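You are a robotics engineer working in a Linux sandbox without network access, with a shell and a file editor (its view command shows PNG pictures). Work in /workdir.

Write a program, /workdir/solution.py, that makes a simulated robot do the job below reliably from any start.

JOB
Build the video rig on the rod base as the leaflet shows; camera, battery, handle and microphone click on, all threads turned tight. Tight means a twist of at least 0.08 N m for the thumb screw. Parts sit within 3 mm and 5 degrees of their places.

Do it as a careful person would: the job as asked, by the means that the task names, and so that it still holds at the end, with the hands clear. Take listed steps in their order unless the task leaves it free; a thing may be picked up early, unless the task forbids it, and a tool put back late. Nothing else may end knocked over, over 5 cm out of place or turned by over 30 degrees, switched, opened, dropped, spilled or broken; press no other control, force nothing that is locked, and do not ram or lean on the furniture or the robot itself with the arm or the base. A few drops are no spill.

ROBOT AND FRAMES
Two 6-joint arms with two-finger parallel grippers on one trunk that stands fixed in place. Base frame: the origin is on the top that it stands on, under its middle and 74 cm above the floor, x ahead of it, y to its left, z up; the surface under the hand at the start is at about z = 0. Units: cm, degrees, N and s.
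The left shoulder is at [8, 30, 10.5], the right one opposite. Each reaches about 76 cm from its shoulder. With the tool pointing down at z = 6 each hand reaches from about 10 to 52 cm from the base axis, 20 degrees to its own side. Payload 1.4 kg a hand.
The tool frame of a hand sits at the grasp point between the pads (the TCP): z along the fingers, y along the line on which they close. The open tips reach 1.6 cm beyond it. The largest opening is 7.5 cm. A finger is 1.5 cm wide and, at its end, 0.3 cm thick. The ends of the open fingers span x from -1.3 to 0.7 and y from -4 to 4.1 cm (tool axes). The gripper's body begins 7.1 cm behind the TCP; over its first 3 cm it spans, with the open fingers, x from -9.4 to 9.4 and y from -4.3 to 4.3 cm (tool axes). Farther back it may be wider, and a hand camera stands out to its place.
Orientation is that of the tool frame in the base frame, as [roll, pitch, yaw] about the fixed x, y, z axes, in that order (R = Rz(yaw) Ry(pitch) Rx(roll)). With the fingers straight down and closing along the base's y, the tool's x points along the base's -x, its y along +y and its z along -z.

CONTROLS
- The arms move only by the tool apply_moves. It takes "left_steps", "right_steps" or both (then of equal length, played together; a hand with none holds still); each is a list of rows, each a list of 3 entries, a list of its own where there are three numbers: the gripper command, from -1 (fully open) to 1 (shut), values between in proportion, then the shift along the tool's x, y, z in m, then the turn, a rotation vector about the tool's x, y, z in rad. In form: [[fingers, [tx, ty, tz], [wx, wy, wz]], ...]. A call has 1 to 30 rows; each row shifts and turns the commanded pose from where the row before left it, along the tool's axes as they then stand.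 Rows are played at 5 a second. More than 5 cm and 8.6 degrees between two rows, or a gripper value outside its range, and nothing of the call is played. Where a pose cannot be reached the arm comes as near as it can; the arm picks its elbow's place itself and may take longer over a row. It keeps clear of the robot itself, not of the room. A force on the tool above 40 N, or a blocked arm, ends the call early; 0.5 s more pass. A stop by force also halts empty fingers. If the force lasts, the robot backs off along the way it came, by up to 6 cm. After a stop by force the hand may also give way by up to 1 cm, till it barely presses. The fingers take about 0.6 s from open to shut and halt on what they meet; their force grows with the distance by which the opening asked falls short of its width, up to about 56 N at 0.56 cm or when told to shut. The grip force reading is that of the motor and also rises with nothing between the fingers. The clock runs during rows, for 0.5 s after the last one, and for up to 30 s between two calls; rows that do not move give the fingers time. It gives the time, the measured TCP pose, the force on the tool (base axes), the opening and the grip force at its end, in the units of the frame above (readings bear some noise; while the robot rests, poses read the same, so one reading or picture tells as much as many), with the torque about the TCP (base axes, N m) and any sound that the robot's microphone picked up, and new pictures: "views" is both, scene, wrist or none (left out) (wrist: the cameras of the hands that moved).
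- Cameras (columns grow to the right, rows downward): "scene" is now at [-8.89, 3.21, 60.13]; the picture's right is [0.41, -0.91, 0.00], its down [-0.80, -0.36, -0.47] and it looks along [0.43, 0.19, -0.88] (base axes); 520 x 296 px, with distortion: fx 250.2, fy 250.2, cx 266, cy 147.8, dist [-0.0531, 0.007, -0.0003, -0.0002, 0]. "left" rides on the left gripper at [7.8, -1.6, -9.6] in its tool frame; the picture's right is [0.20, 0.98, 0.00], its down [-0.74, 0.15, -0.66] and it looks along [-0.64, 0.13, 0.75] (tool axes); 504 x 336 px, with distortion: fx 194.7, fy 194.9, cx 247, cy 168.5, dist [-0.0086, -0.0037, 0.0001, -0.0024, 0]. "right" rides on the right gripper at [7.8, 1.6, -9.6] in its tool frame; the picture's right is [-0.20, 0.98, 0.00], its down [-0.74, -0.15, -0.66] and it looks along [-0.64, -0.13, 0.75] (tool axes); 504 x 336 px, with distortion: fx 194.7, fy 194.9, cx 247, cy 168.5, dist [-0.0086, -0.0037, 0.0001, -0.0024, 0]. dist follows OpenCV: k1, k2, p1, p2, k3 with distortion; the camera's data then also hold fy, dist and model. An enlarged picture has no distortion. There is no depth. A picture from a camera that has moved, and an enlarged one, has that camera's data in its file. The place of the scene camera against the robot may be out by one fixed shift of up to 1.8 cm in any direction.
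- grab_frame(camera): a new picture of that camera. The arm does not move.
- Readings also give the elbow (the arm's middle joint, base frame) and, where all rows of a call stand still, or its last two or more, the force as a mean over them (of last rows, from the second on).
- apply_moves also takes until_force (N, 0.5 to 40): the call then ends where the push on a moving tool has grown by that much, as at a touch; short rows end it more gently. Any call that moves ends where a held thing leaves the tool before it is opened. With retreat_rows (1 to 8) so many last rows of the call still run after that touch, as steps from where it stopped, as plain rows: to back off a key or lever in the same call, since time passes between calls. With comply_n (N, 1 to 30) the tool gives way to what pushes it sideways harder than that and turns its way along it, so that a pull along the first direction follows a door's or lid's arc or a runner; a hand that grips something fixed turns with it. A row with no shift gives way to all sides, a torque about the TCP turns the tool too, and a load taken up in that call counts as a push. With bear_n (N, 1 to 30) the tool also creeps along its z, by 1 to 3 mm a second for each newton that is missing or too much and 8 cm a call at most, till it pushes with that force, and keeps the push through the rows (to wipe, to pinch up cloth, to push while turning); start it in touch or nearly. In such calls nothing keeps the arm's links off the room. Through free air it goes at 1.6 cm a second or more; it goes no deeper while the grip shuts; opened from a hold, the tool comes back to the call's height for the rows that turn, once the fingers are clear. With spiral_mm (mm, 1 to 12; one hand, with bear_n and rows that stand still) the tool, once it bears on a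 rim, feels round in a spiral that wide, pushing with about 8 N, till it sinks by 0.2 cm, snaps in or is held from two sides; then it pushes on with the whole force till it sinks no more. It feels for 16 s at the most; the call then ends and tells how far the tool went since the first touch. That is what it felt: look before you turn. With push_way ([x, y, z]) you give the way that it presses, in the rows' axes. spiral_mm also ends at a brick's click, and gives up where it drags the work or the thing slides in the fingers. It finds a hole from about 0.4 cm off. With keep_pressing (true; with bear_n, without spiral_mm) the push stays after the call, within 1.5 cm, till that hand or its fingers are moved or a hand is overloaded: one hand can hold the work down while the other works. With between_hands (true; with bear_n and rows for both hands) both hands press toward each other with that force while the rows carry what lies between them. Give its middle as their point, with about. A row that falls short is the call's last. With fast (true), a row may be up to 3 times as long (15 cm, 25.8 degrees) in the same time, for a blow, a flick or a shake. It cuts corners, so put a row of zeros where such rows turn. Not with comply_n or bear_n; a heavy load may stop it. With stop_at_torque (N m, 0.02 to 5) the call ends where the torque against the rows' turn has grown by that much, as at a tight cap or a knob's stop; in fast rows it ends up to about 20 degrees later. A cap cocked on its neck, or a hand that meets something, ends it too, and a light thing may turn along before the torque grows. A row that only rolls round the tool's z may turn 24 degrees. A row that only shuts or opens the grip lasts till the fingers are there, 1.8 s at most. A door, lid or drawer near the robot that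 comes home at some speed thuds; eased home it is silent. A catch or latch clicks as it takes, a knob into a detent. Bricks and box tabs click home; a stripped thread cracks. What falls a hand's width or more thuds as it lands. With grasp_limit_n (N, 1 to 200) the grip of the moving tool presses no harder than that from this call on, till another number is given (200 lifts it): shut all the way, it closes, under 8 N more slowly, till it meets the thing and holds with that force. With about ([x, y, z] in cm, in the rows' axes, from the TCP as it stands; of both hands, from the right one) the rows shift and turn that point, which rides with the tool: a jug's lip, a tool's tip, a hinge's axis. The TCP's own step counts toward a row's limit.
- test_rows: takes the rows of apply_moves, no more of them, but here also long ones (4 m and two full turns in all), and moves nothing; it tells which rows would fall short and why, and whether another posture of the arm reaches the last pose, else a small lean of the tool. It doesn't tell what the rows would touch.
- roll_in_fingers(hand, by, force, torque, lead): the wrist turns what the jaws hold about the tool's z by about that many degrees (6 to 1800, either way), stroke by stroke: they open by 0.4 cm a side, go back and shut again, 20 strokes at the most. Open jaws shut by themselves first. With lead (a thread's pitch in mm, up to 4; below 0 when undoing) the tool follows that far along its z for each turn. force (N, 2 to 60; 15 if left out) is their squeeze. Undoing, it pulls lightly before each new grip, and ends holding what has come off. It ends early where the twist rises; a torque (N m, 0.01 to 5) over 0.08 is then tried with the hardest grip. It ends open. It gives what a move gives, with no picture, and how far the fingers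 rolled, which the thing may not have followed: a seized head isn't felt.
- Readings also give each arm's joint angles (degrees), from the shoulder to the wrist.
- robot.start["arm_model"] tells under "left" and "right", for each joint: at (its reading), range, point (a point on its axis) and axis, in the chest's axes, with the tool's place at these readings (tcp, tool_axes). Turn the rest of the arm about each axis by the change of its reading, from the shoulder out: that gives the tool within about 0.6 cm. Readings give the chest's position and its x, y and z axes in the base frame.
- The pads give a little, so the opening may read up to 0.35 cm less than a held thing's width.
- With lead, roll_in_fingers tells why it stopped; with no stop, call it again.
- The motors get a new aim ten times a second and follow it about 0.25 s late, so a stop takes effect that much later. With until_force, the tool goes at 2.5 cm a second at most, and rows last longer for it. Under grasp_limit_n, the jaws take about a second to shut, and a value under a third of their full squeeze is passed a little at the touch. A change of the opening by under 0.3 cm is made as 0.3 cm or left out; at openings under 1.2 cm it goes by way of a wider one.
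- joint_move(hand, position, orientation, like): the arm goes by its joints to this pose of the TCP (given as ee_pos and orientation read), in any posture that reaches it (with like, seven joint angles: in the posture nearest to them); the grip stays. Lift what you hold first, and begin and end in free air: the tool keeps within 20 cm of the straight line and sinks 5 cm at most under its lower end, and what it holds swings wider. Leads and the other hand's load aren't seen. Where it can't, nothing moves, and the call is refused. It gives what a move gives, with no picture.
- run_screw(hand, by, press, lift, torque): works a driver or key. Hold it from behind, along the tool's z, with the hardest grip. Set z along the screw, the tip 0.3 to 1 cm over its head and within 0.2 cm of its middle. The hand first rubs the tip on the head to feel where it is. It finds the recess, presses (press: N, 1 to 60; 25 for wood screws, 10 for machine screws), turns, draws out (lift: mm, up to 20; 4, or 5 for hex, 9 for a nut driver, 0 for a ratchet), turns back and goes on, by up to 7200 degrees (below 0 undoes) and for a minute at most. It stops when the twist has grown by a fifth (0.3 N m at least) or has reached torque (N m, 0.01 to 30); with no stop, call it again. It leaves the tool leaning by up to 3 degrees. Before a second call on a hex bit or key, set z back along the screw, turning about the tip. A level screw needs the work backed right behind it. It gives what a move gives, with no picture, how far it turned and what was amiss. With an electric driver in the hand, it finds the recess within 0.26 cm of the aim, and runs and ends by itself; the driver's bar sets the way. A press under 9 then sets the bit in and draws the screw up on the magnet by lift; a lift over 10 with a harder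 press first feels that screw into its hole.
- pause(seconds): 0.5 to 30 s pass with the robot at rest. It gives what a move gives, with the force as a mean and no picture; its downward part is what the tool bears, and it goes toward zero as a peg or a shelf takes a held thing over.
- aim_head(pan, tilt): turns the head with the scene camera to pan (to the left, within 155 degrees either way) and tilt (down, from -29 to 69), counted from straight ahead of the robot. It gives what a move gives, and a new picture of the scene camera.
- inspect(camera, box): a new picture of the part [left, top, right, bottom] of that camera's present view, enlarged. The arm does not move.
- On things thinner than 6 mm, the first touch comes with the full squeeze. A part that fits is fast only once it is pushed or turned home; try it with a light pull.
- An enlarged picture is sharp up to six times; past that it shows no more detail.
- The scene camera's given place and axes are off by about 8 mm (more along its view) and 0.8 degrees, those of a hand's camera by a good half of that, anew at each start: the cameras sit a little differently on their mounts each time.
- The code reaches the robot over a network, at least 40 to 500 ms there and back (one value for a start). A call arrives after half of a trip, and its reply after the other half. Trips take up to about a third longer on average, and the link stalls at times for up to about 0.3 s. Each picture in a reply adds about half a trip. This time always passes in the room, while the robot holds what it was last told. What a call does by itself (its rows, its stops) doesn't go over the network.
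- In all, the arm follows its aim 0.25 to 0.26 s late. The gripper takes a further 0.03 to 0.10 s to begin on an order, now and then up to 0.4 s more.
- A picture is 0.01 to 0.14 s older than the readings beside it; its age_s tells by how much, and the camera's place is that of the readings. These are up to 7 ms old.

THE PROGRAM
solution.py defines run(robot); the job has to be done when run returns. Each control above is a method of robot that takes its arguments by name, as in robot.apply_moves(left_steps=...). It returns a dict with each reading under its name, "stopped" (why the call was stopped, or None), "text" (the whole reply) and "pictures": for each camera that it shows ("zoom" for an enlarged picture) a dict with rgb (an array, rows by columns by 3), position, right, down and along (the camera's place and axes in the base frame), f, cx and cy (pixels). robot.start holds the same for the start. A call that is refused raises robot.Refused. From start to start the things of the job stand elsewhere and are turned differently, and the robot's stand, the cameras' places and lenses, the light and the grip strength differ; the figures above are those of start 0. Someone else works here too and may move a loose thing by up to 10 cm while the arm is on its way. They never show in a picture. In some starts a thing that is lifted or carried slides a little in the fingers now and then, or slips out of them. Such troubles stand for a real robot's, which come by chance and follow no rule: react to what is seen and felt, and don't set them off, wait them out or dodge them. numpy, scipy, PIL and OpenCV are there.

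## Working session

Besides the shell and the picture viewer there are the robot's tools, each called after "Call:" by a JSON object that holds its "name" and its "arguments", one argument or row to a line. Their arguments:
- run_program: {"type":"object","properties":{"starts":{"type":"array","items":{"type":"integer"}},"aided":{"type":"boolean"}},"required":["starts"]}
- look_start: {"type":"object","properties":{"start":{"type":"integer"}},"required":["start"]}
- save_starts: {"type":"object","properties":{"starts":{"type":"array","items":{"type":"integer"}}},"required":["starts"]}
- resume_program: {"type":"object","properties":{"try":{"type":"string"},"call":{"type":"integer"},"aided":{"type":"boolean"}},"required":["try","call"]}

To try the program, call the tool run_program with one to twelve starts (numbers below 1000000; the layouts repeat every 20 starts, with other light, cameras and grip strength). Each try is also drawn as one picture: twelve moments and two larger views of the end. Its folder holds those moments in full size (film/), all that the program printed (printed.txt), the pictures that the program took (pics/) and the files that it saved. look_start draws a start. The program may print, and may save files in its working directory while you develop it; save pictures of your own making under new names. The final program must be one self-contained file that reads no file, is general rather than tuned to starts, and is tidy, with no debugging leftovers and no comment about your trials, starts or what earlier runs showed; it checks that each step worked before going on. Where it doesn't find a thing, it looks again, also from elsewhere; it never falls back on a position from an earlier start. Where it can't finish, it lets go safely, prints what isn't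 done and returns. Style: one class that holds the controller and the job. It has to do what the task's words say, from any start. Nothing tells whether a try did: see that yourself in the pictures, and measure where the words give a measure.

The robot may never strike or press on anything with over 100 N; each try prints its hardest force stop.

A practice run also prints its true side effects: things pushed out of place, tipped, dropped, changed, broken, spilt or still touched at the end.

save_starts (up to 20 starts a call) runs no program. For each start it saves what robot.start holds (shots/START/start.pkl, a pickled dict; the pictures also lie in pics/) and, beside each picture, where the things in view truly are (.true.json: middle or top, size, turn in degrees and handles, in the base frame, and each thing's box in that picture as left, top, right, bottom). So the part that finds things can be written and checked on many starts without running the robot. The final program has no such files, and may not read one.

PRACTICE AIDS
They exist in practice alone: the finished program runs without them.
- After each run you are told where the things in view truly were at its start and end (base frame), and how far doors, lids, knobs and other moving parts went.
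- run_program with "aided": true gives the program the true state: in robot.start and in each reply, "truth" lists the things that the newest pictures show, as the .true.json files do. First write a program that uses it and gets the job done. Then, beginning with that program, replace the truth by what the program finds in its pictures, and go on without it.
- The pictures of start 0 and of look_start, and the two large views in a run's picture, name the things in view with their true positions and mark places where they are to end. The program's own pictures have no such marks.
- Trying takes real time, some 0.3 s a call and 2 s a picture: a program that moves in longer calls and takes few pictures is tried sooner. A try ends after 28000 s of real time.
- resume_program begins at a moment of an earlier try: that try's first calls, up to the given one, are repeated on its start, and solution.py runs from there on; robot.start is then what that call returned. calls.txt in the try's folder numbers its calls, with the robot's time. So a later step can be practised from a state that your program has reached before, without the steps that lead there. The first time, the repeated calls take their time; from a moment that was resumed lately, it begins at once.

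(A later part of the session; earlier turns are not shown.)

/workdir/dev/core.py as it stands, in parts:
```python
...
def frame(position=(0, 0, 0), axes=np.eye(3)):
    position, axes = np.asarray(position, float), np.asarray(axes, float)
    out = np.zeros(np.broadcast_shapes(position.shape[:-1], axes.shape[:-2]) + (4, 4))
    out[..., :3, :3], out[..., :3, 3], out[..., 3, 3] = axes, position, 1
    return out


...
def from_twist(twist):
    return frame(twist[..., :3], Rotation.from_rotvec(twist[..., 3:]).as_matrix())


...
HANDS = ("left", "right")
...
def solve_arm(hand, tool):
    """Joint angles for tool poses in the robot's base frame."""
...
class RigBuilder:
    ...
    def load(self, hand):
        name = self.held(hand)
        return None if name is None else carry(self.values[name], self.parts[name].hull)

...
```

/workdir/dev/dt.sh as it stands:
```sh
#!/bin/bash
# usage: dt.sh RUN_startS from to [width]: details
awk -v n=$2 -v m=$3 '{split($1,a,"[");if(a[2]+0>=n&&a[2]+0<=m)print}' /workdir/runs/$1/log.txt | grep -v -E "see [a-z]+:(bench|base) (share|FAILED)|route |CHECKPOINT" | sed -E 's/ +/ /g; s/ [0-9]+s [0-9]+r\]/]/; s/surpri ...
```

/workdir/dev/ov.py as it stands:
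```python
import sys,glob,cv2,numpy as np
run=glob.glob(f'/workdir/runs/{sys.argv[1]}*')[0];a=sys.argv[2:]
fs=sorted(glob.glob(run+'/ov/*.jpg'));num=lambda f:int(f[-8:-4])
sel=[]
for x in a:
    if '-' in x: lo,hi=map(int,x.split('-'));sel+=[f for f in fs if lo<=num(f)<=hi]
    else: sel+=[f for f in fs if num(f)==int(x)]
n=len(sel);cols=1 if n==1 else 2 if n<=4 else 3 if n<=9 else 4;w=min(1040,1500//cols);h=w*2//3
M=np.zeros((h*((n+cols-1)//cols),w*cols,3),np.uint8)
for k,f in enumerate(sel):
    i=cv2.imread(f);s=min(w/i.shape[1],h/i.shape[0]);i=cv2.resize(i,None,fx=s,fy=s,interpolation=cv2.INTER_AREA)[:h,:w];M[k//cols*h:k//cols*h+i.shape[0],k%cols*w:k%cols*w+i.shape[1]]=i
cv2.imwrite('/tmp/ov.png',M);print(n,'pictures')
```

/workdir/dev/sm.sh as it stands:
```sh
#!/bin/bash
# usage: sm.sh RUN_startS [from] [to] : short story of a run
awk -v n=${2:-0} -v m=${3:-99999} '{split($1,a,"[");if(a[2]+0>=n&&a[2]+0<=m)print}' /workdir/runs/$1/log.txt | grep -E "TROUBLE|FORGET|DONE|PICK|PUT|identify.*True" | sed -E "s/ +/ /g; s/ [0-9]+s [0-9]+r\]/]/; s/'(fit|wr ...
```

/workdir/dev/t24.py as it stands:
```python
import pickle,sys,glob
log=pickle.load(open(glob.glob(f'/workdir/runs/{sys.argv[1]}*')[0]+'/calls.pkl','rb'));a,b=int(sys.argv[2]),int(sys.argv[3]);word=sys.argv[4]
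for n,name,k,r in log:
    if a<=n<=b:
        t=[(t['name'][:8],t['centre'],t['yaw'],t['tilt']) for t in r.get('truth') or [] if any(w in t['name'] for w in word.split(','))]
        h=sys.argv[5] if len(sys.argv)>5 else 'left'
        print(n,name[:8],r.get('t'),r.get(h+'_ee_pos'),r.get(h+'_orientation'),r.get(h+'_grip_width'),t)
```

```bash
cd /workdir; python3 dev/t24.py 045_start2 170 345 thumb,screw right | grep apply | awk 'NR<14 || NR>40' | cut -c1-190; dev/dt.sh 045_start2 260 345 150 | grep -E "advance|LEFT"; python3 dev/ov.py 045_start2 176 180 187 181
```

```text
170 apply_mo 455.5 [36.77, 8.58, 29.1] [-69.5, 43.8, -0.4] 1.75 [('thumb sc', [50.7, 4.2, 1.8], -70.0, 90), ('thumb sc', [38.9, 10.8, 27.2], 119.0, 73)]
171 apply_mo 457.9 [36.77, 8.58, 29.1] [-69.5, 43.8, -0.4] 1.75 [('thumb sc', [50.7, 4.2, 1.8], -70.0, 90), ('thumb sc', [38.9, 10.8, 27.2], 119.0, 73)]
172 apply_mo 465.7 [36.78, 8.58, 29.11] [-69.5, 43.8, -0.4] 1.75 [('thumb sc', [50.7, 4.2, 1.8], -70.0, 90), ('thumb sc', [38.9, 10.8, 27.2], 119.0, 73)]
173 apply_mo 470.9 [36.78, 8.58, 29.12] [-69.5, 43.8, -0.4] 1.75 [('thumb sc', [50.7, 4.2, 1.8], -70.0, 90), ('thumb sc', [38.9, 10.8, 27.2], 119.0, 73)]
174 apply_mo 475.1 [42.39, 13.9, 8.3] [-177.6, 41.9, -88.6] 1.75 [('thumb sc', [50.7, 4.2, 1.8], -70.0, 90), ('thumb sc', [43.1, 13.7, 5.3], 85.0, 1)]
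178 apply_mo 479.3 [42.32, 13.52, 6.66] [-179.9, 41.7, -90.8] 1.75 [('thumb sc', [50.7, 4.2, 1.8], -70.0, 90), ('thumb sc', [43.0, 13.4, 3.6], 84.0, 1)]
182 apply_mo 483.2 [42.38, 13.88, 7.21] [-179.1, 42.2, -90.1] 1.75 [('thumb sc', [50.7, 4.2, 1.8], -70.0, 90), ('thumb sc', [43.0, 13.8, 4.2], 84.0, 0)]
183 apply_mo 485.8 [42.34, 13.81, 6.86] [-179.2, 42.1, -90.1] 1.75 [('thumb sc', [50.7, 4.2, 1.8], -70.0, 90), ('thumb sc', [42.9, 13.8, 3.8], 84.0, 0)]
184 apply_mo 489.3 [42.38, 13.87, 6.55] [-179.1, 43.0, -90.1] 1.75 [('thumb sc', [50.7, 4.2, 1.8], -70.0, 90), ('thumb sc', [43.0, 13.8, 3.6], 84.0, 1)]
185 apply_mo 490.4 [42.49, 13.86, 6.76] [-178.9, 43.2, -90.1] 1.75 [('thumb sc', [50.7, 4.2, 1.8], -70.0, 90), ('thumb sc', [43.0, 13.9, 3.7], 84.0, 1)]
189 apply_mo 492.9 [42.28, 13.99, 6.96] [-179.1, 42.5, -89.9] 1.75 [('thumb sc', [50.7, 4.2, 1.8], -70.0, 90), ('thumb sc', [43.1, 13.8, 4.0], 84.0, 0)]
190 apply_mo 495.6 [42.55, 13.81, 6.9] [-179.6, 42.2, -90.3] 1.75 [('thumb sc', [50.7, 4.2, 1.8], -70.0, 90), ('thumb sc', [43.2, 13.7, 3.9], 84.0, 0)]
191 apply_mo 498.2 [42.53, 13.82, 6.89] [-179.5, 42.0, -90.4] 1.75 [('thumb sc', [50.7, 4.2, 1.8], -70.0, 90), ('thumb sc', [43.2, 13.7, 3.9], 84.0, 0)]
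237 apply_mo 567.6 [41.99, 13.97, 6.89] [-179.8, 42.6, -90.2] 1.76 [('thumb sc', [50.7, 4.2, 1.8], -70.0, 90), ('thumb sc', [42.6, 13.9, 3.9], 84.0, 0)]
238 apply_mo 570.2 [42.18, 13.89, 7.16] [-179.1, 42.5, -90.0] 1.76 [('thumb sc', [50.7, 4.2, 1.8], -70.0, 90), ('thumb sc', [42.9, 13.7, 4.2], 83.0, 0)]
239 apply_mo 572.8 [42.25, 13.64, 6.61] [179.9, 42.4, -90.8] 1.76 [('thumb sc', [50.7, 4.2, 1.8], -70.0, 90), ('thumb sc', [42.8, 13.6, 3.6], 83.0, 1)]
240 apply_mo 576.1 [42.13, 13.79, 6.49] [-179.4, 43.1, -90.4] 1.76 [('thumb sc', [50.7, 4.2, 1.8], -70.0, 90), ('thumb sc', [42.8, 13.6, 3.6], 83.0, 0)]
241 apply_mo 577.1 [42.1, 13.78, 6.58] [-179.4, 43.1, -90.5] 1.76 [('thumb sc', [50.7, 4.2, 1.8], -70.0, 90), ('thumb sc', [42.8, 13.6, 3.6], 83.0, 0)]
245 apply_mo 580.0 [42.38, 13.9, 6.94] [-179.2, 42.9, -90.1] 1.76 [('thumb sc', [50.7, 4.2, 1.8], -70.0, 90), ('thumb sc', [43.0, 13.8, 4.0], 83.0, 0)]
246 apply_mo 582.7 [42.27, 14.17, 6.86] [-179.4, 42.7, -90.3] 1.76 [('thumb sc', [50.7, 4.2, 1.8], -70.0, 90), ('thumb sc', [42.9, 14.1, 3.9], 83.0, 0)]
247 apply_mo 585.3 [42.29, 13.78, 6.66] [-179.5, 42.4, -90.3] 1.76 [('thumb sc', [50.7, 4.2, 1.8], -70.0, 90), ('thumb sc', [42.9, 13.7, 3.7], 83.0, 1)]
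248 apply_mo 587.9 [42.57, 13.95, 6.89] [-178.9, 42.7, -89.8] 1.76 [('thumb sc', [50.7, 4.2, 1.8], -70.0, 90), ('thumb sc', [43.2, 13.9, 3.9], 83.0, 0)]
249 apply_mo 591.8 [42.36, 14.19, 6.6] [-178.8, 43.5, -89.8] 1.76 [('thumb sc', [50.7, 4.2, 1.8], -70.0, 90), ('thumb sc', [43.1, 14.0, 3.6], 83.0, 0)]
250 apply_mo 592.9 [42.34, 14.21, 6.62] [-178.8, 43.6, -89.8] 1.76 [('thumb sc', [50.7, 4.2, 1.8], -70.0, 90), ('thumb sc', [43.1, 14.0, 3.6], 83.0, 1)]
254 apply_mo 595.6 [42.4, 13.82, 6.59] [-179.3, 43.1, -90.3] 1.76 [('thumb sc', [50.7, 4.2, 1.8], -70.0, 90), ('thumb sc', [42.9, 13.8, 3.6], 83.0, 0)]
255 apply_mo 596.5 [42.4, 13.81, 6.59] [-179.3, 43.1, -90.3] 1.76 [('thumb sc', [50.7, 4.2, 1.8], -70.0, 90), ('thumb sc', [42.9, 13.8, 3.6], 83.0, 0)]
261 apply_mo 605.3 [42.34, 13.62, 8.08] [-179.6, 42.8, -90.5] 1.76 [('thumb sc', [50.7, 4.2, 1.8], -70.0, 90), ('thumb sc', [42.9, 13.7, 5.1], 83.0, 0)]
265 apply_mo 609.5 [42.32, 13.98, 7.38] [-179.2, 43.5, -90.2] 1.76 [('thumb sc', [50.7, 4.2, 1.8], -70.0, 90), ('thumb sc', [42.9, 14.0, 4.3], 83.0, 0)]
269 apply_mo 613.7 [42.28, 13.83, 6.62] [-179.2, 43.0, -90.1] 1.76 [('thumb sc', [50.7, 4.2, 1.8], -70.0, 90), ('thumb sc', [42.9, 13.8, 3.6], 83.0, 0)]
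270 apply_mo 616.3 [42.42, 13.88, 7.07] [-179.0, 43.3, -90.0] 1.76 [('thumb sc', [50.7, 4.2, 1.8], -70.0, 90), ('thumb sc', [43.2, 13.8, 4.1], 83.0, 0)]
271 apply_mo 618.9 [42.49, 13.94, 6.69] [-178.9, 43.3, -89.9] 1.76 [('thumb sc', [50.7, 4.2, 1.8], -70.0, 90), ('thumb sc', [43.2, 13.8, 3.7], 83.0, 0)]
272 apply_mo 622.4 [42.44, 13.99, 6.58] [-178.7, 44.2, -89.8] 1.76 [('thumb sc', [50.7, 4.2, 1.8], -70.0, 90), ('thumb sc', [43.2, 13.9, 3.6], 83.0, 1)]
273 apply_mo 623.4 [42.53, 13.9, 6.54] [-178.8, 44.1, -90.0] 1.76 [('thumb sc', [50.7, 4.2, 1.8], -70.0, 90), ('thumb sc', [43.2, 13.9, 3.6], 83.0, 1)]
277 apply_mo 626.2 [42.22, 13.86, 6.9] [-179.6, 43.0, -90.4] 1.76 [('thumb sc', [50.7, 4.2, 1.8], -70.0, 90), ('thumb sc', [43.0, 13.7, 3.9], 83.0, 0)]
278 apply_mo 628.8 [42.7, 13.73, 6.64] [-179.9, 42.9, -90.8] 1.76 [('thumb sc', [50.7, 4.2, 1.8], -70.0, 90), ('thumb sc', [43.3, 13.7, 3.6], 83.0, 1)]
279 apply_mo 631.4 [42.38, 13.75, 6.68] [180.0, 42.7, -90.8] 1.76 [('thumb sc', [50.7, 4.2, 1.8], -70.0, 90), ('thumb sc', [43.0, 13.7, 3.7], 83.0, 1)]
280 apply_mo 634.1 [42.47, 13.88, 7.12] [-179.4, 43.1, -90.3] 1.76 [('thumb sc', [50.7, 4.2, 1.8], -70.0, 90), ('thumb sc', [43.2, 13.8, 4.1], 83.0, 0)]
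281 apply_mo 638.1 [42.55, 13.84, 6.54] [-179.5, 43.8, -90.7] 1.76 [('thumb sc', [50.7, 4.2, 1.8], -70.0, 90), ('thumb sc', [43.2, 13.7, 3.6], 82.0, 1)]
282 apply_mo 639.1 [42.53, 13.83, 6.58] [-179.5, 43.9, -90.7] 1.76 [('thumb sc', [50.7, 4.2, 1.8], -70.0, 90), ('thumb sc', [43.2, 13.7, 3.6], 82.0, 1)]
286 apply_mo 641.8 [42.1, 13.94, 6.64] [-179.6, 43.2, -90.3] 1.76 [('thumb sc', [50.7, 4.2, 1.8], -70.0, 90), ('thumb sc', [42.8, 13.8, 3.6], 83.0, 0)]
287 apply_mo 644.5 [42.32, 13.94, 6.83] [-179.6, 43.2, -90.6] 1.76 [('thumb sc', [50.7, 4.2, 1.8], -70.0, 90), ('thumb sc', [43.0, 13.9, 3.8], 83.0, 0)]
288 apply_mo 647.1 [42.28, 13.76, 7.03] [-179.4, 43.2, -90.3] 1.76 [('thumb sc', [50.7, 4.2, 1.8], -70.0, 90), ('thumb sc', [42.9, 13.7, 4.1], 83.0, 0)]
289 apply_mo 649.7 [42.24, 14.09, 6.62] [-179.5, 43.4, -90.2] 1.76 [('thumb sc', [50.7, 4.2, 1.8], -70.0, 90), ('thumb sc', [42.9, 14.0, 3.6], 83.0, 0)]
290 apply_mo 653.0 [42.31, 13.94, 6.54] [-178.9, 44.1, -89.8] 1.76 [('thumb sc', [50.7, 4.2, 1.8], -70.0, 90), ('thumb sc', [42.9, 14.0, 3.6], 83.0, 1)]
291 apply_mo 654.0 [42.34, 13.88, 6.61] [-179.1, 44.0, -89.9] 1.76 [('thumb sc', [50.7, 4.2, 1.8], -70.0, 90), ('thumb sc', [42.9, 13.9, 3.6], 83.0, 1)]
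295 apply_mo 656.8 [42.39, 13.75, 7.14] [-179.2, 43.2, -89.9] 1.76 [('thumb sc', [50.7, 4.2, 1.8], -70.0, 90), ('thumb sc', [43.0, 13.8, 4.2], 83.0, 0)]
296 apply_mo 659.5 [42.33, 13.79, 6.71] [-179.5, 42.9, -90.6] 1.76 [('thumb sc', [50.7, 4.2, 1.8], -70.0, 90), ('thumb sc', [43.0, 13.7, 3.8], 82.0, 1)]
297 apply_mo 662.1 [42.62, 13.97, 6.64] [-179.1, 43.4, -90.2] 1.76 [('thumb sc', [50.7, 4.2, 1.8], -70.0, 90), ('thumb sc', [43.3, 13.9, 3.6], 83.0, 0)]
298 apply_mo 664.8 [42.28, 13.95, 6.64] [-179.6, 42.9, -90.3] 1.76 [('thumb sc', [50.7, 4.2, 1.8], -70.0, 90), ('thumb sc', [43.0, 13.8, 3.7], 83.0, 1)]
299 apply_mo 668.0 [42.6, 14.06, 6.51] [-178.7, 43.8, -89.9] 1.76 [('thumb sc', [50.7, 4.2, 1.8], -70.0, 90), ('thumb sc', [43.2, 14.1, 3.6], 83.0, 0)]
300 apply_mo 669.0 [42.74, 14.07, 6.95] [-178.6, 43.8, -89.8] 1.76 [('thumb sc', [50.7, 4.2, 1.8], -70.0, 90), ('thumb sc', [43.3, 14.2, 4.0], 83.0, 1)]
304 apply_mo 671.7 [42.52, 13.87, 6.8] [-179.0, 43.4, -90.1] 1.76 [('thumb sc', [50.7, 4.2, 1.8], -70.0, 90), ('thumb sc', [43.1, 13.9, 3.8], 83.0, 0)]
305 apply_mo 674.3 [42.27, 13.46, 6.61] [-179.2, 43.3, -90.4] 1.76 [('thumb sc', [50.7, 4.2, 1.8], -70.0, 90), ('thumb sc', [42.9, 13.4, 3.6], 82.0, 0)]
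306 apply_mo 676.9 [42.41, 13.74, 7.26] [-178.7, 43.6, -89.8] 1.76 [('thumb sc', [50.7, 4.2, 1.8], -70.0, 90), ('thumb sc', [43.1, 13.7, 4.3], 83.0, 0)]
307 apply_mo 679.6 [42.24, 13.78, 6.61] [-179.2, 43.6, -90.1] 1.76 [('thumb sc', [50.7, 4.2, 1.8], -70.0, 90), ('thumb sc', [42.9, 13.8, 3.6], 83.0, 0)]
308 apply_mo 682.8 [42.22, 13.83, 6.51] [-178.8, 43.9, -89.8] 1.76 [('thumb sc', [50.7, 4.2, 1.8], -70.0, 90), ('thumb sc', [42.9, 13.8, 3.6], 83.0, 0)]
309 apply_mo 684.0 [42.14, 13.89, 6.63] [-178.8, 43.9, -89.7] 1.76 [('thumb sc', [50.7, 4.2, 1.8], -70.0, 90), ('thumb sc', [42.9, 13.7, 3.6], 83.0, 0)]
313 apply_mo 686.9 [42.42, 13.7, 7.02] [-179.3, 43.6, -90.6] 1.76 [('thumb sc', [50.7, 4.2, 1.8], -70.0, 90), ('thumb sc', [43.0, 13.8, 4.1], 82.0, 0)]
314 apply_mo 689.5 [42.38, 14.01, 7.03] [-179.6, 43.0, -90.3] 1.76 [('thumb sc', [50.7, 4.2, 1.8], -70.0, 90), ('thumb sc', [43.0, 14.0, 4.1], 83.0, 1)]
315 apply_mo 692.1 [42.3, 13.67, 6.37] [179.9, 43.1, -90.8] 1.76 [('thumb sc', [50.7, 4.2, 1.8], -70.0, 90), ('thumb sc', [42.9, 13.6, 3.4], 83.0, 1)]
316 apply_mo 694.9 [42.38, 13.72, 6.61] [-179.8, 43.1, -90.6] 1.76 [('thumb sc', [50.7, 4.2, 1.8], -70.0, 90), ('thumb sc', [43.0, 13.7, 3.6], 83.0, 1)]
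317 apply_mo 698.1 [42.46, 13.99, 6.55] [-178.9, 44.2, -90.0] 1.76 [('thumb sc', [50.7, 4.2, 1.8], -70.0, 90), ('thumb sc', [43.2, 13.9, 3.6], 82.0, 0)]
318 apply_mo 699.1 [42.51, 13.99, 6.59] [-178.8, 44.3, -89.9] 1.76 [('thumb sc', [50.7, 4.2, 1.8], -70.0, 90), ('thumb sc', [43.2, 13.9, 3.6], 82.0, 1)]
322 apply_mo 701.9 [42.3, 14.04, 7.22] [-178.9, 44.0, -89.5] 1.76 [('thumb sc', [50.7, 4.2, 1.8], -70.0, 90), ('thumb sc', [43.1, 13.9, 4.3], 83.0, 0)]
323 apply_mo 704.5 [42.12, 13.86, 6.71] [-179.9, 43.3, -90.9] 1.76 [('thumb sc', [50.7, 4.2, 1.8], -70.0, 90), ('thumb sc', [42.7, 13.8, 3.7], 82.0, 1)]
324 apply_mo 707.1 [42.4, 13.95, 7.22] [-179.2, 43.7, -90.3] 1.76 [('thumb sc', [50.7, 4.2, 1.8], -70.0, 90), ('thumb sc', [43.0, 13.9, 4.3], 82.0, 0)]
325 apply_mo 709.8 [42.12, 14.0, 6.54] [-179.3, 43.8, -90.1] 1.76 [('thumb sc', [50.7, 4.2, 1.8], -70.0, 90), ('thumb sc', [42.9, 13.8, 3.6], 82.0, 0)]
326 apply_mo 712.8 [42.11, 13.98, 6.5] [-179.6, 43.8, -90.3] 1.76 [('thumb sc', [50.7, 4.2, 1.8], -70.0, 90), ('thumb sc', [42.9, 13.8, 3.6], 82.0, 0)]
327 apply_mo 713.8 [42.04, 13.96, 6.58] [-179.8, 43.6, -90.4] 1.76 [('thumb sc', [50.7, 4.2, 1.8], -70.0, 90), ('thumb sc', [42.8, 13.8, 3.6], 82.0, 1)]
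331 apply_mo 716.6 [42.28, 13.68, 6.96] [-179.8, 43.3, -90.5] 1.76 [('thumb sc', [50.7, 4.2, 1.8], -70.0, 90), ('thumb sc', [42.8, 13.7, 4.0], 83.0, 1)]
332 apply_mo 719.3 [42.35, 13.59, 6.61] [-180.0, 43.2, -90.8] 1.76 [('thumb sc', [50.7, 4.2, 1.8], -70.0, 90), ('thumb sc', [43.0, 13.6, 3.7], 82.0, 1)]
333 apply_mo 721.9 [42.18, 13.82, 6.82] [-179.5, 43.9, -90.2] 1.76 [('thumb sc', [50.7, 4.2, 1.8], -70.0, 90), ('thumb sc', [42.9, 13.7, 3.9], 82.0, 0)]
334 apply_mo 724.5 [42.32, 13.67, 6.92] [-179.6, 43.4, -90.6] 1.76 [('thumb sc', [50.7, 4.2, 1.8], -70.0, 90), ('thumb sc', [43.0, 13.6, 4.0], 82.0, 1)]
335 apply_mo 728.2 [42.27, 13.78, 5.7] [-179.7, 43.4, -90.5] 1.76 [('thumb sc', [50.7, 4.2, 1.8], -70.0, 90), ('thumb sc', [43.0, 13.6, 2.7], 82.0, 1)]
336 apply_mo 730.4 [42.33, 13.81, 5.51] [-179.6, 43.8, -90.5] 1.76 [('thumb sc', [50.7, 4.2, 1.8], -70.0, 90), ('thumb sc', [43.1, 13.6, 2.6], 82.0, 0)]
337 apply_mo 731.4 [42.36, 13.77, 5.53] [-179.6, 43.8, -90.6] 1.76 [('thumb sc', [50.7, 4.2, 1.8], -70.0, 90), ('thumb sc', [43.1, 13.6, 2.6], 82.0, 0)]
338 apply_mo 732.2 [42.37, 13.76, 5.55] [-179.6, 43.8, -90.6] 1.82 [('thumb sc', [50.7, 4.2, 1.8], -70.0, 90), ('thumb sc', [43.1, 13.6, 2.6], 82.0, 0)]
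339 apply_mo 733.1 [42.38, 13.77, 5.56] [-179.5, 43.8, -90.6] 2.84 [('thumb sc', [50.7, 4.2, 1.8], -70.0, 90), ('thumb sc', [43.1, 13.6, 2.6], 82.0, 0)]
340 apply_mo 735.5 [42.54, 11.01, 8.1] [-179.5, 43.5, -90.7] 2.84 [('thumb sc', [50.7, 4.2, 1.8], -70.0, 90), ('thumb sc', [43.1, 13.6, 2.6], 82.0, 0)]
344 apply_mo 739.5 [42.55, 11.0, 8.1] [-179.5, 43.5, -90.7] 2.84 [('thumb sc', [50.7, 4.2, 1.8], -70.0, 90), ('thumb sc', [43.1, 13.6, 2.6], 82.0, 0)]
345 apply_mo 746.1 [51.43, -48.67, 10.98] [175.0, 33.7, -176.9] 2.84 [('thumb sc', [50.7, 4.2, 1.8], -70.0, 90), ('thumb sc', [43.1, 13.6, 2.6], 82.0, 0)]
[272] advance to 0.35 got 1.17 lag [0.04 0.75 0.09 0.17 0.45 -0.2] F [2.5, 2.6, 3.4] side [0.06 0.14 -0.01] [0.98 -0.28 0.01]
[281] advance to 0.35 got 1.11 lag [0.16 0.78 -0.07 0.23 0.44 -0.43] F [3.8, 1.8, 4.6] side [0.18 -0.02 -0.01] [0.93 -0.1 -0.39]
[290] advance to 0.35 got 1.08 lag [0.14 0.93 -0.41 0.4 0.49 0.06] F [0.0, 0.2, 1.5] side [0.12 -0.02 -0.01] [0.95 -0.36 0.05]
[299] advance to 0.35 got 1.07 lag [0.09 0.28 0.83 -0.34 0.17 -0.04] F [-4.6, -4.7, -1.4] side [0.24 0.22 -0.01] [0.65 -0.4 -0.09]
[308] advance to 0.35 got 1.10 lag [-0.07 0.54 0.53 -0.59 0.27 -0.09] F [-0.9, -1.0, 0.9] side [-0.25 0.09 -0.] [0.49 -0.1 0.2]
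[317] advance to 0.35 got 1.08 lag [0.02 0.67 0.04 0.35 0.23 -0.17] F [-1.2, -0.1, -0.6] side [0.2 0.11 -0.01] [0.88 -0.48 -0.02]
[326] advance to 0.35 got 1.07 lag [-0.06 0.43 0.73 -0.87 0.24 -0.08] F [-3.0, -3.2, 0.5] side [-0.27 0.19 -0.] [0.34 -0. 0.19]
[335] advance to 0.35 got 0.27 lag [-0.09 -0.32 0.5 -0.39 -0.11 -0.06] F [3.3, 1.8, 0.4] side [-0.1 -0.02 0.] [-0.22 0.14 0.08]
[336] advance to -0.30 got 0.09 lag [0.11 0.34 0.2 -0.41 0.11 -0.06] F [0.7, 0.3, 2.8] side [0.1 -0.14 -0.] [0.16 0.03 -0.2]
[343] LEFT scr 2 [13.09 6.61 2.56 0.01 -0.01 -1.57] off [0.16 0.43] [([50.7, 4.2, 1.8], -70.0, 90), ([43.1, 13.6, 2.6], 82.0, 0)]
4 pictures
```

View /tmp/ov.png

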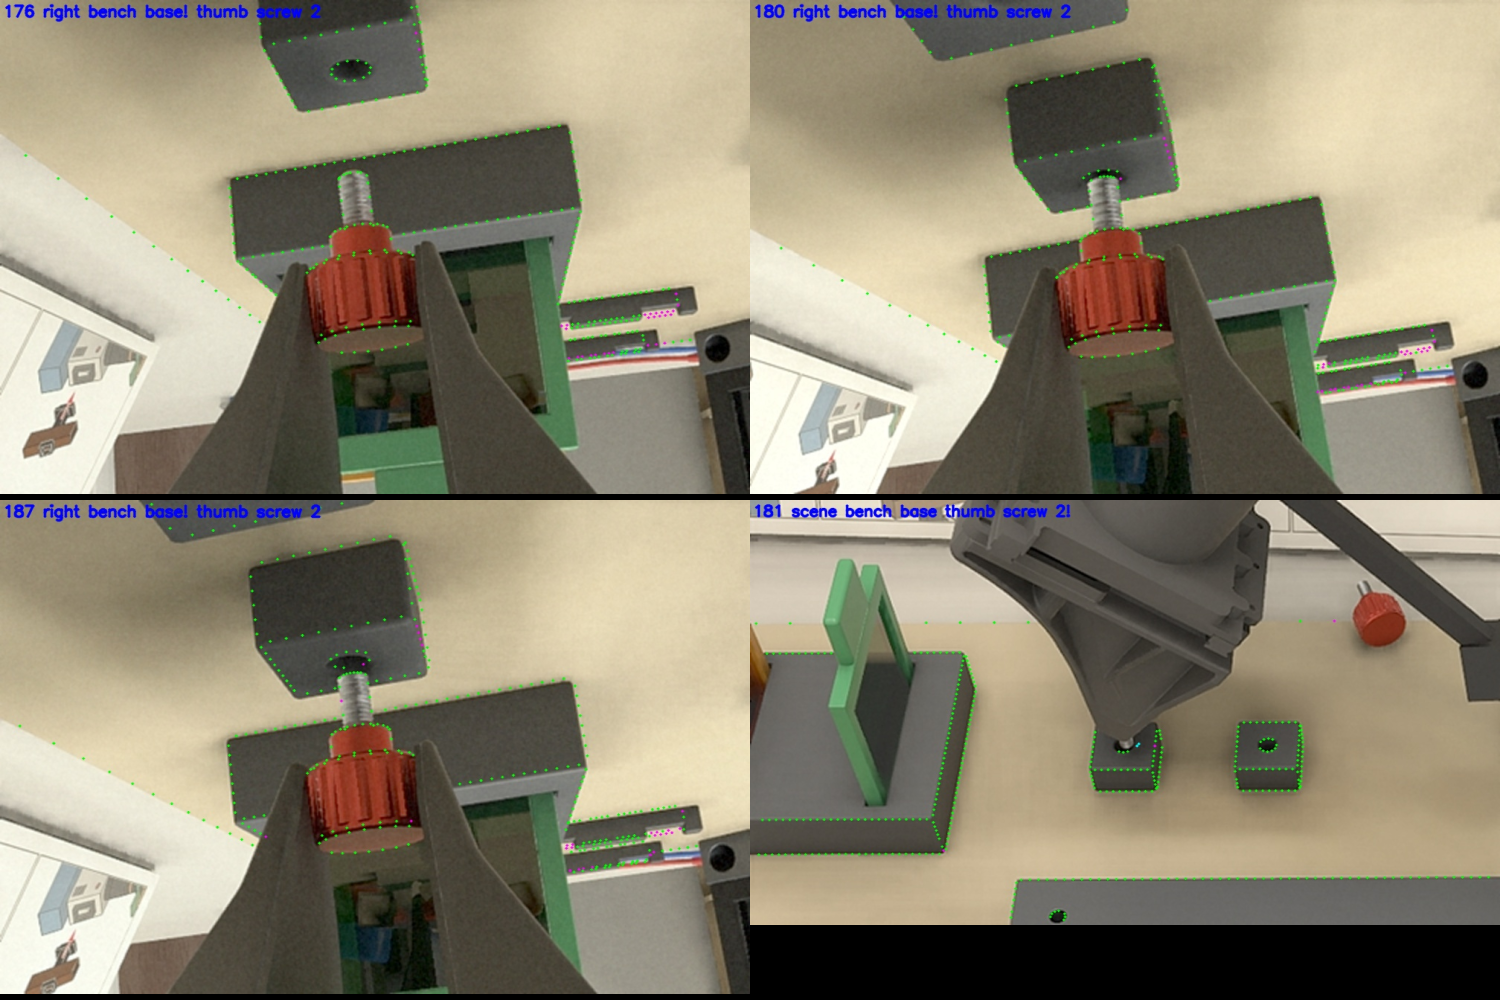

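```bash
cd /workdir/dev; cat > t30.py <<'E'
import pickle,sys,glob,collections,os,re
from core import *
np.set_printoptions(suppress=True,linewidth=200,precision=2)
def rd(r,h): return frame(r[h+'_ee_pos'],Rotation.from_euler('xyz',r[h+'_orientation'],degrees=True).as_matrix())
for f in sorted(glob.glob(f'/workdir/runs/{sys.argv[1]}*/calls.pkl')):
    log=pickle.load(open(f,'rb'));d0=os.path.dirname(f);txt=open(d0+'/log.txt').read()
    by={n:(name,k,r) for n,name,k,r in log};out={h:[] for h in HANDS};fin=[]
    for m in re.finditer(r'\[(\d+) [^\]]*\]\s+settle in (\d) \[.*\] ([\d.]+)',txt):
        n,c=int(m[1]),int(m[2]);fin.append(float(m[3]))
        for i in range(n-c+2,n+1):
            name,k,r=by[i];h='left' if 'left_steps' in k else 'right';r0=by[i-1][2]
            if len(k[h+'_steps'])!=10 or len(by[i-1][1][h+'_steps'])!=10: continue
            T=rd(r0,h);q0=solve_arm(h,T)
            for g,t,w in k[h+'_steps']: T=T@from_twist(np.r_[np.array(t)*100,w])
            out[h].append(np.r_[np.degrees(solve_arm(h,T)-q0),np.degrees(solve_arm(h,rd(r,h))-q0),np.degrees(q0)])
    print(f[14:24],'final err median %.2f p80 %.2f'%(np.median(fin),np.percentile(fin,80)))
    for h in HANDS:
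        a=np.array(out[h])
        if len(a)>3: print('  ',h,len(a),'asked rms',np.sqrt((a[:,:6]**2).mean(0)),'resid rms',np.sqrt(((a[:,:6]-a[:,6:12])**2).mean(0)),'gain',(a[:,:6]*a[:,6:12]).sum(0)/(a[:,:6]**2).sum(0))
    if 'start2' in f:
        for row in np.array(out['right'])[2:22]: print(row[:6],row[6:12],row[12:].round())
E
python3 t30.py 045
```

```text
045_start0 final err median 0.08 p80 0.13
045_start1 final err median 0.08 p80 0.13
   left 83 asked rms [0.16 0.18 0.22 0.21 0.36 0.22] resid rms [0.14 0.14 0.16 0.24 0.25 0.18] gain [1.18 1.06 0.95 0.56 0.41 1.06]
   right 4 asked rms [0.24 0.23 0.66 0.53 0.17 0.08] resid rms [0.25 0.21 0.47 0.37 0.17 0.07] gain [1.69 1.56 1.46 1.42 0.15 1.39]
045_start2 final err median 0.15 p80 0.26
   left 25 asked rms [0.19 0.17 0.25 0.33 0.23 0.17] resid rms [0.22 0.15 0.22 0.24 0.17 0.16] gain [1.23 1.29 1.14 0.77 0.91 1.36]
   right 34 asked rms [0.13 0.27 0.64 0.6  0.27 0.18] resid rms [0.12 0.22 0.55 0.48 0.14 0.13] gain [1.38 1.03 1.38 1.15 1.32 1.13]
[-0.01  0.06  0.73 -0.65 -0.07 -0.04] [-0.03 -0.08  0.89 -0.63 -0.04 -0.1 ] [ 45.  48.  54.  44. -28. -36.]
[ 0.11 -0.42  0.79 -0.55  0.24  0.12] [ 0.1   0.01 -0.07  0.08  0.31  0.13] [ 45.  49.  54.  44. -28. -36.]
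[-0.08  0.12  0.78 -0.64 -0.16 -0.22] [ 0.11  0.31  0.3  -0.23 -0.12 -0.17] [ 45.  48.  54.  44. -27. -36.]
[-0.19 -0.18  0.43 -0.37 -0.09 -0.09] [-0.41 -0.61  1.65 -1.23 -0.12 -0.14] [ 45.  48.  55.  44. -28. -36.]
[-0.12 -0.07  0.61 -0.62 -0.25 -0.08] [-0.28  0.35  0.82 -0.8  -0.28  0.14] [ 45.  49.  54.  45. -28. -36.]
[ 0.12 -0.39 -0.21  0.19  0.04 -0.2 ] [ 0.05 -0.37 -0.56  0.27 -0.06 -0.47] [ 45.  49.  54.  44. -28. -36.]
[-0.17 -0.02  0.29 -0.26  0.17 -0.01] [-0.05 -0.17 -0.29  0.2   0.48 -0.06] [ 45.  48.  56.  43. -28. -36.]
[-0.15  0.17  0.53 -0.4  -0.32  0.02] [-0.38  0.26  0.67 -0.35 -0.52  0.04] [ 45.  48.  56.  43. -28. -36.]
[-0.19 -0.21  0.49 -0.13 -0.04 -0.32] [-0.29 -0.44  1.06 -0.15 -0.06 -0.43] [ 45.  48.  55.  43. -28. -36.]
[ 0.05  0.26 -0.7   0.1  -0.    0.09] [-0.07  0.46 -1.18  0.29 -0.01 -0.21] [ 45.  48.  56.  43. -28. -36.]
[-0.11 -0.04 -0.2  -0.05 -0.1   0.12] [-0.1   0.03 -0.92  0.57 -0.13  0.01] [ 45.  47.  58.  41. -28. -36.]
[-0.06  0.05  0.61 -0.54  0.02  0.02] [ 0.    0.26  0.4  -0.69  0.03 -0.06] [ 45.  47.  57.  42. -28. -36.]
[ 0.24 -0.55  0.71 -0.31  0.17  0.07] [ 0.29 -0.47  0.66 -0.07  0.19  0.15] [ 44.  48.  55.  43. -29. -36.]
[-0.05 -0.06  0.13 -0.32 -0.02 -0.1 ] [ 0.03 -0.17 -0.48  0.09 -0.01 -0.08] [ 45.  48.  56.  43. -28. -36.]
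[ 0.02 -0.17  0.42 -0.17 -0.02 -0.16] [-0.1  -0.52  0.45  0.11 -0.06 -0.31] [ 45.  48.  57.  42. -28. -36.]
[ 0.12  0.29  0.04 -0.37  0.02  0.14] [ 0.22  0.58 -0.01 -0.75 -0.13  0.17] [ 45.  47.  57.  42. -29. -36.]
[-0.03  0.24 -0.51  0.05 -0.21 -0.19] [-0.14  0.47 -0.43 -0.52 -0.27 -0.16] [ 45.  47.  57.  42. -28. -36.]
[ 0.15 -0.25 -0.04  0.56  0.08 -0.01] [ 0.25 -0.01 -0.24  0.89  0.09 -0.05] [ 45.  48.  57.  41. -28. -36.]
[ 0.11  0.46 -1.02  0.39  0.02 -0.03] [ 0.1   0.44 -2.08  1.26 -0.06 -0.18] [ 44.  46.  60.  40. -28. -36.]
[ 0.03  0.09  0.96 -0.79  0.06  0.11] [ 0.09  0.03  1.39 -1.26 -0.19  0.2 ] [ 45.  47.  58.  41. -29. -36.]
045_start3 final err median 0.10 p80 0.16
   left 50 asked rms [0.15 0.15 0.2  0.22 0.14 0.16] resid rms [0.12 0.12 0.18 0.23 0.14 0.12] gain [1.21 1.14 1.32 1.47 1.2  1.19]
   right 12 asked rms [0.16 0.12 0.16 0.49 0.15 0.21] resid rms [0.09 0.09 0.16 0.26 0.12 0.13] gain [1.02 0.68 1.4  1.12 1.26 0.79]
045_start5 final err median 0.09 p80 0.16
   left 43 asked rms [0.16 0.18 0.18 0.31 0.2  0.26] resid rms [0.1  0.15 0.17 0.2  0.11 0.15] gain [1.24 0.78 1.01 1.35 0.95 1.22]
   right 17 asked rms [0.1  0.22 0.5  0.38 0.11 0.17] resid rms [0.09 0.16 0.32 0.26 0.16 0.14] gain [1.11 1.21 1.43 1.39 1.29 1.21]
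045_start6 final err median 0.12 p80 0.21
   left 20 asked rms [0.1  0.26 0.16 0.3  0.44 0.14] resid rms [0.11 0.15 0.15 0.29 0.32 0.15] gain [1.7  0.94 0.94 0.58 0.47 1.27]
045_start7 final err median 0.08 p80 0.19
   left 11 asked rms [0.19 0.22 0.21 0.21 0.31 0.14] resid rms [0.1  0.18 0.22 0.23 0.29 0.14] gain [0.65 0.88 0.9  1.6  0.18 1.76]
   right 5 asked rms [0.17 0.18 0.14 0.11 0.12 0.26] resid rms [0.17 0.09 0.1  0.15 0.14 0.23] gain [1.87 0.86 0.51 0.35 0.98 1.39]
045_start8 final err median 0.09 p80 0.17
   left 4 asked rms [0.21 0.26 0.19 0.23 0.17 0.11] resid rms [0.13 0.14 0.17 0.13 0.12 0.16] gain [0.71 1.1  0.75 1.13 1.14 0.96]
   right 6 asked rms [0.14 0.22 0.44 0.29 0.13 0.14] resid rms [0.05 0.15 0.3  0.21 0.07 0.11] gain [1.2  1.18 1.38 1.5  1.31 1.3 ]
```

```bash
cd /workdir; python3 - <<'E'
import json,glob
for s in range(20):
    f=sorted(glob.glob(f'shots/{s}/pics/*scene*.true.json')+glob.glob(f'shots/{s}/*scene*.true.json'))
    if not f: print(s,'none');continue
    t=json.load(open(f[0]));t=t if isinstance(t,list) else t.get('things',t)
    al=[]
    for g in glob.glob(f'shots/{s}/pics/*.true.json')+glob.glob(f'shots/{s}/*.true.json'):
        u=json.load(open(g));al+=u if isinstance(u,list) else u.get('things',[])
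    b=next((x for x in al if 'base' in x['name']),None);l=next((x for x in al if 'leaf' in x['name']),None)
    if s==0: print(l,sorted({x['name'] for x in al}))
    sc={tuple(x['centre']):(x['yaw'],x['tilt']) for x in al if x['name'].startswith('thumb') and 'centre' in x}
    o=b['centre'] if b else (0,0,0)
    print(s,o[:2],l and ([round(l['centre'][0]-o[0],1),round(l['centre'][1]-o[1],1)],l['yaw'],l['tilt']),[((round(c[0]-o[0],1),round(c[1]-o[1],1),c[2]),v) for c,v in sc.items()])
E
```

```text
None ['block battery', 'box camera', 'green filter slide', 'green lead', 'green plug', 'matte box hood', 'orange filter slide', 'rig microphone', 'rig rod', 'thumb screw', 'top handle', 'white lead', 'white plug', 'yellow lead']
0 (0, 0) None [((35.2, 31.6, 1.8), (60.0, 90)), ((45.5, 19.2, 1.7), (169.0, 90))]
1 (0, 0) None [((50.2, -0.8, 1.8), (-68.0, 92)), ((50.4, 21.0, 1.8), (-175.0, 90))]
2 (0, 0) None [((50.7, 4.2, 1.8), (-70.0, 90)), ((36.9, 25.9, 1.8), (-1.0, 90))]
3 (0, 0) None [((46.4, 19.4, 1.8), (-55.0, 90)), ((51.1, -5.5, 1.3), (-3.0, 105))]
4 (0, 0) None [((41.5, -3.2, 1.8), (-156.0, 90)), ((45.6, 27.6, 1.8), (-127.0, 90))]
5 (0, 0) None [((48.0, 20.9, 1.8), (-170.0, 90)), ((39.3, 8.7, 1.8), (-90.0, 90))]
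6 (0, 0) None [((40.0, 3.0, 1.8), (-103.0, 90)), ((48.2, -22.5, 1.8), (-135.0, 90))]
7 [30.0, -18.0] None [((25.5, 16.4, 0.9), (-178.0, 90)), ((20.1, 3.5, 1.8), (-100.0, 92))]
8 (0, 0) None [((38.7, -20.9, 1.8), (-167.0, 90)), ((37.7, 2.1, 1.8), (-153.0, 90))]
9 (0, 0) None [((49.8, -4.6, 1.8), (161.0, 90)), ((37.8, 18.3, 1.8), (-76.0, 90))]
10 [30.0, -18.0] None [((19.4, 18.9, 1.8), (-162.0, 90)), ((19.7, 3.5, 1.8), (-163.0, 90))]
11 (0, 0) None [((39.2, -6.0, 1.8), (-168.0, 90)), ((40.9, -3.3, 1.8), (-163.0, 90))]
12 (0, 0) None [((39.5, -8.4, 1.8), (-128.0, 90)), ((42.3, -1.0, 1.8), (-88.0, 90))]
13 (0, 0) None [((44.0, 0.8, 1.7), (-87.0, 90)), ((36.0, 23.3, 1.8), (151.0, 90))]
14 [30.0, -28.0] None [((20.1, 7.7, 1.8), (150.0, 90))]
15 (0, 0) None [((42.0, 22.2, 1.8), (157.0, 90)), ((46.2, -4.5, 1.8), (-163.0, 90))]
16 (0, 0) None [((46.3, 4.3, 1.8), (-163.0, 90)), ((50.1, 15.5, 1.8), (-164.0, 90))]
17 (0, 0) None [((47.9, -14.3, 2.0), (-19.0, 103)), ((45.7, 7.0, 1.8), (120.0, 90))]
18 [30.0, -18.0] None [((10.1, 7.3, 1.8), (-62.0, 90)), ((19.8, 7.8, 1.8), (-109.0, 90))]
19 (0, 0) None [((49.9, 8.5, 1.8), (-86.0, 91)), ((39.5, 12.2, 1.8), (-128.0, 90))]
```

```bash
cd /workdir; dev/sm.sh 045_start7 | tail -22;  dev/sm.sh 045_start8 | tail -30; dev/sm.sh 045_start0 | tail -22; python3 dev/ov.py 045_start7 19-22
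```

```text
[68] PUT lens support left None
[84] PICK rod 2 left w 1.5
[94] PUT rod 2 left far rod
[124] DONE far rod rod 2 error 0.19 [([23.1, 26.0, 1.5], 24.0, 0), ([33.0, -7.5, 3.0], -89.0, 1), ([30.0, -18.0, 2.8], -90.0, 0)]
[129] PICK rod 1 left w 1.5
[139] PUT rod 1 left near rod
[182] DONE near rod rod 1 error 0.16 [([27.0, -7.5, 3.0], -90.0, 1), ([33.0, -7.5, 3.0], -89.0, 1), ([30.0, -18.0, 2.8], -90.0, 0)]
[186] PICK scr 1 right w 1.9
[201] PICK scr 1 left w 1.9
[213] TROUBLE the fingers did not close on the scr 1 ['hand_over', 'pick', 'pick', 'seize']
[223] PUT scr 1 right None
[240] PICK scr 1 left w 1.9
[260] PICK scr 1 right w 1.9
[271] PUT scr 1 right far scr
[345] DONE far scr scr 1 error 0.18 [([55.5, -1.6, 0.9], -178.0, 90), ([33.0, -10.6, 5.2], 24.0, 0)]
[349] TROUBLE no way to bring the near scr to its place ['fetch']
[351] TROUBLE no way to bring the near scr to its place ['fetch']
[353] TROUBLE no way to bring the near scr to its place ['fetch']
[355] TROUBLE no way to bring the near scr to its place ['fetch']
[357] TROUBLE no way to bring the near scr to its place ['fetch']
[359] TROUBLE no way to bring the near scr to its place ['fetch']
[361] TROUBLE no way to bring the near scr to its place ['fetch']
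[14] identify battery [ 19.15 -19.26 3.07 -1.39 1.23 -1.03]
[15] identify handle [ 7.05 -20. 1.41 -0.01 0.01 3.14]
[16] identify lens support [-0.28 17.91 0.8 0. -0. -2.88]
[17] identify microphone [13.23 -0.81 2.02 1.18 -1.14 1.24]
[18] identify rod 1 [-7.83 29.18 1.37 -0.03 -0.01 1.02]
[19] identify rod 2 [14.24 32.02 1.58 0. 0.01 3.05]
[20] identify scr 1 [ 8.76 -12.84 1.75 1.04 1.28 -1.07]
[21] identify scr 2 [ 7.72 10.08 1.76 0.84 1.4 -0.84]
[56] PICK lens support left w 1.8
[67] PUT lens support left None
[83] PICK rod 1 right w 1.5
[98] PUT rod 1 right far rod
[122] DONE far rod rod 1 error 0.30 [([33.0, 2.5, 3.0], 90.0, 15), ([44.3, 24.1, 1.5], 85.0, 0), ([30.0, -8.0, 2.8], -90.0, 0)]
[126] PICK rod 2 left w 1.5
[137] PUT rod 2 left near rod
[139] TROUBLE the left arm was stopped: stopped in row 8 (left hand): the held thing left the tool;  ['put', 'put', 'present', 'travel', 'glide', 'dri
[149] PICK rod 2 left w 1.5
[153] TROUBLE the rod 2 is not where it was ['pick', 'pick', 'seize']
[160] PICK lens support left w 1.8
[174] PUT lens support left None
[190] PICK scr 2 right w 1.9
[205] PUT scr 2 right None
[221] PICK scr 2 right w 1.9
[231] PUT scr 2 right None
[248] TROUBLE no way to bring the near rod to its place ['fetch']
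[254] TROUBLE no way to bring the near rod to its place ['fetch']
[256] TROUBLE no way to bring the near rod to its place ['fetch']
[258] TROUBLE no way to bring the near rod to its place ['fetch']
[261] PICK rod 2 left w 1.5
[265] TROUBLE the rod 2 is not where it was ['pick', 'pick', 'seize']
[21] identify scr 2 [10.12 24.64 1.74 0.39 1.53 -0.43]
[54] PICK rod 1 left w 1.5
[58] TROUBLE the rod 1 is not where it was ['pick', 'pick', 'seize']
[64] PICK rod 1 left w 1.5
[76] PUT rod 1 left None
[95] PICK rod 2 left w 1.5
[105] PUT rod 2 left far rod
[146] DONE far rod rod 2 error 0.55 [([7.6, 47.0, 0.8], -57.0, 124), ([28.0, 17.7, 3.0], -90.0, 1), ([25.0, 7.0, 2.8], -90.0, 0)]
[151] PICK rod 1 left w 1.5
[154] TROUBLE the rod 1 is not where it was ['pick', 'pick', 'seize']
[159] PICK lens support left w 1.8
[171] PUT lens support left None
[189] PICK hood left w 6.34
[198] PUT hood left None
[216] PICK hood right w 6.34
[231] PUT hood right None
[247] TROUBLE no way to bring the near rod to its place ['fetch']
[254] TROUBLE no way to bring the near rod to its place ['fetch']
[256] TROUBLE no way to bring the near rod to its place ['fetch']
[258] TROUBLE no way to bring the near rod to its place ['fetch']
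[260] TROUBLE no way to bring the near rod to its place ['fetch']
[262] TROUBLE no way to bring the near rod to its place ['fetch']
3 pictures
```

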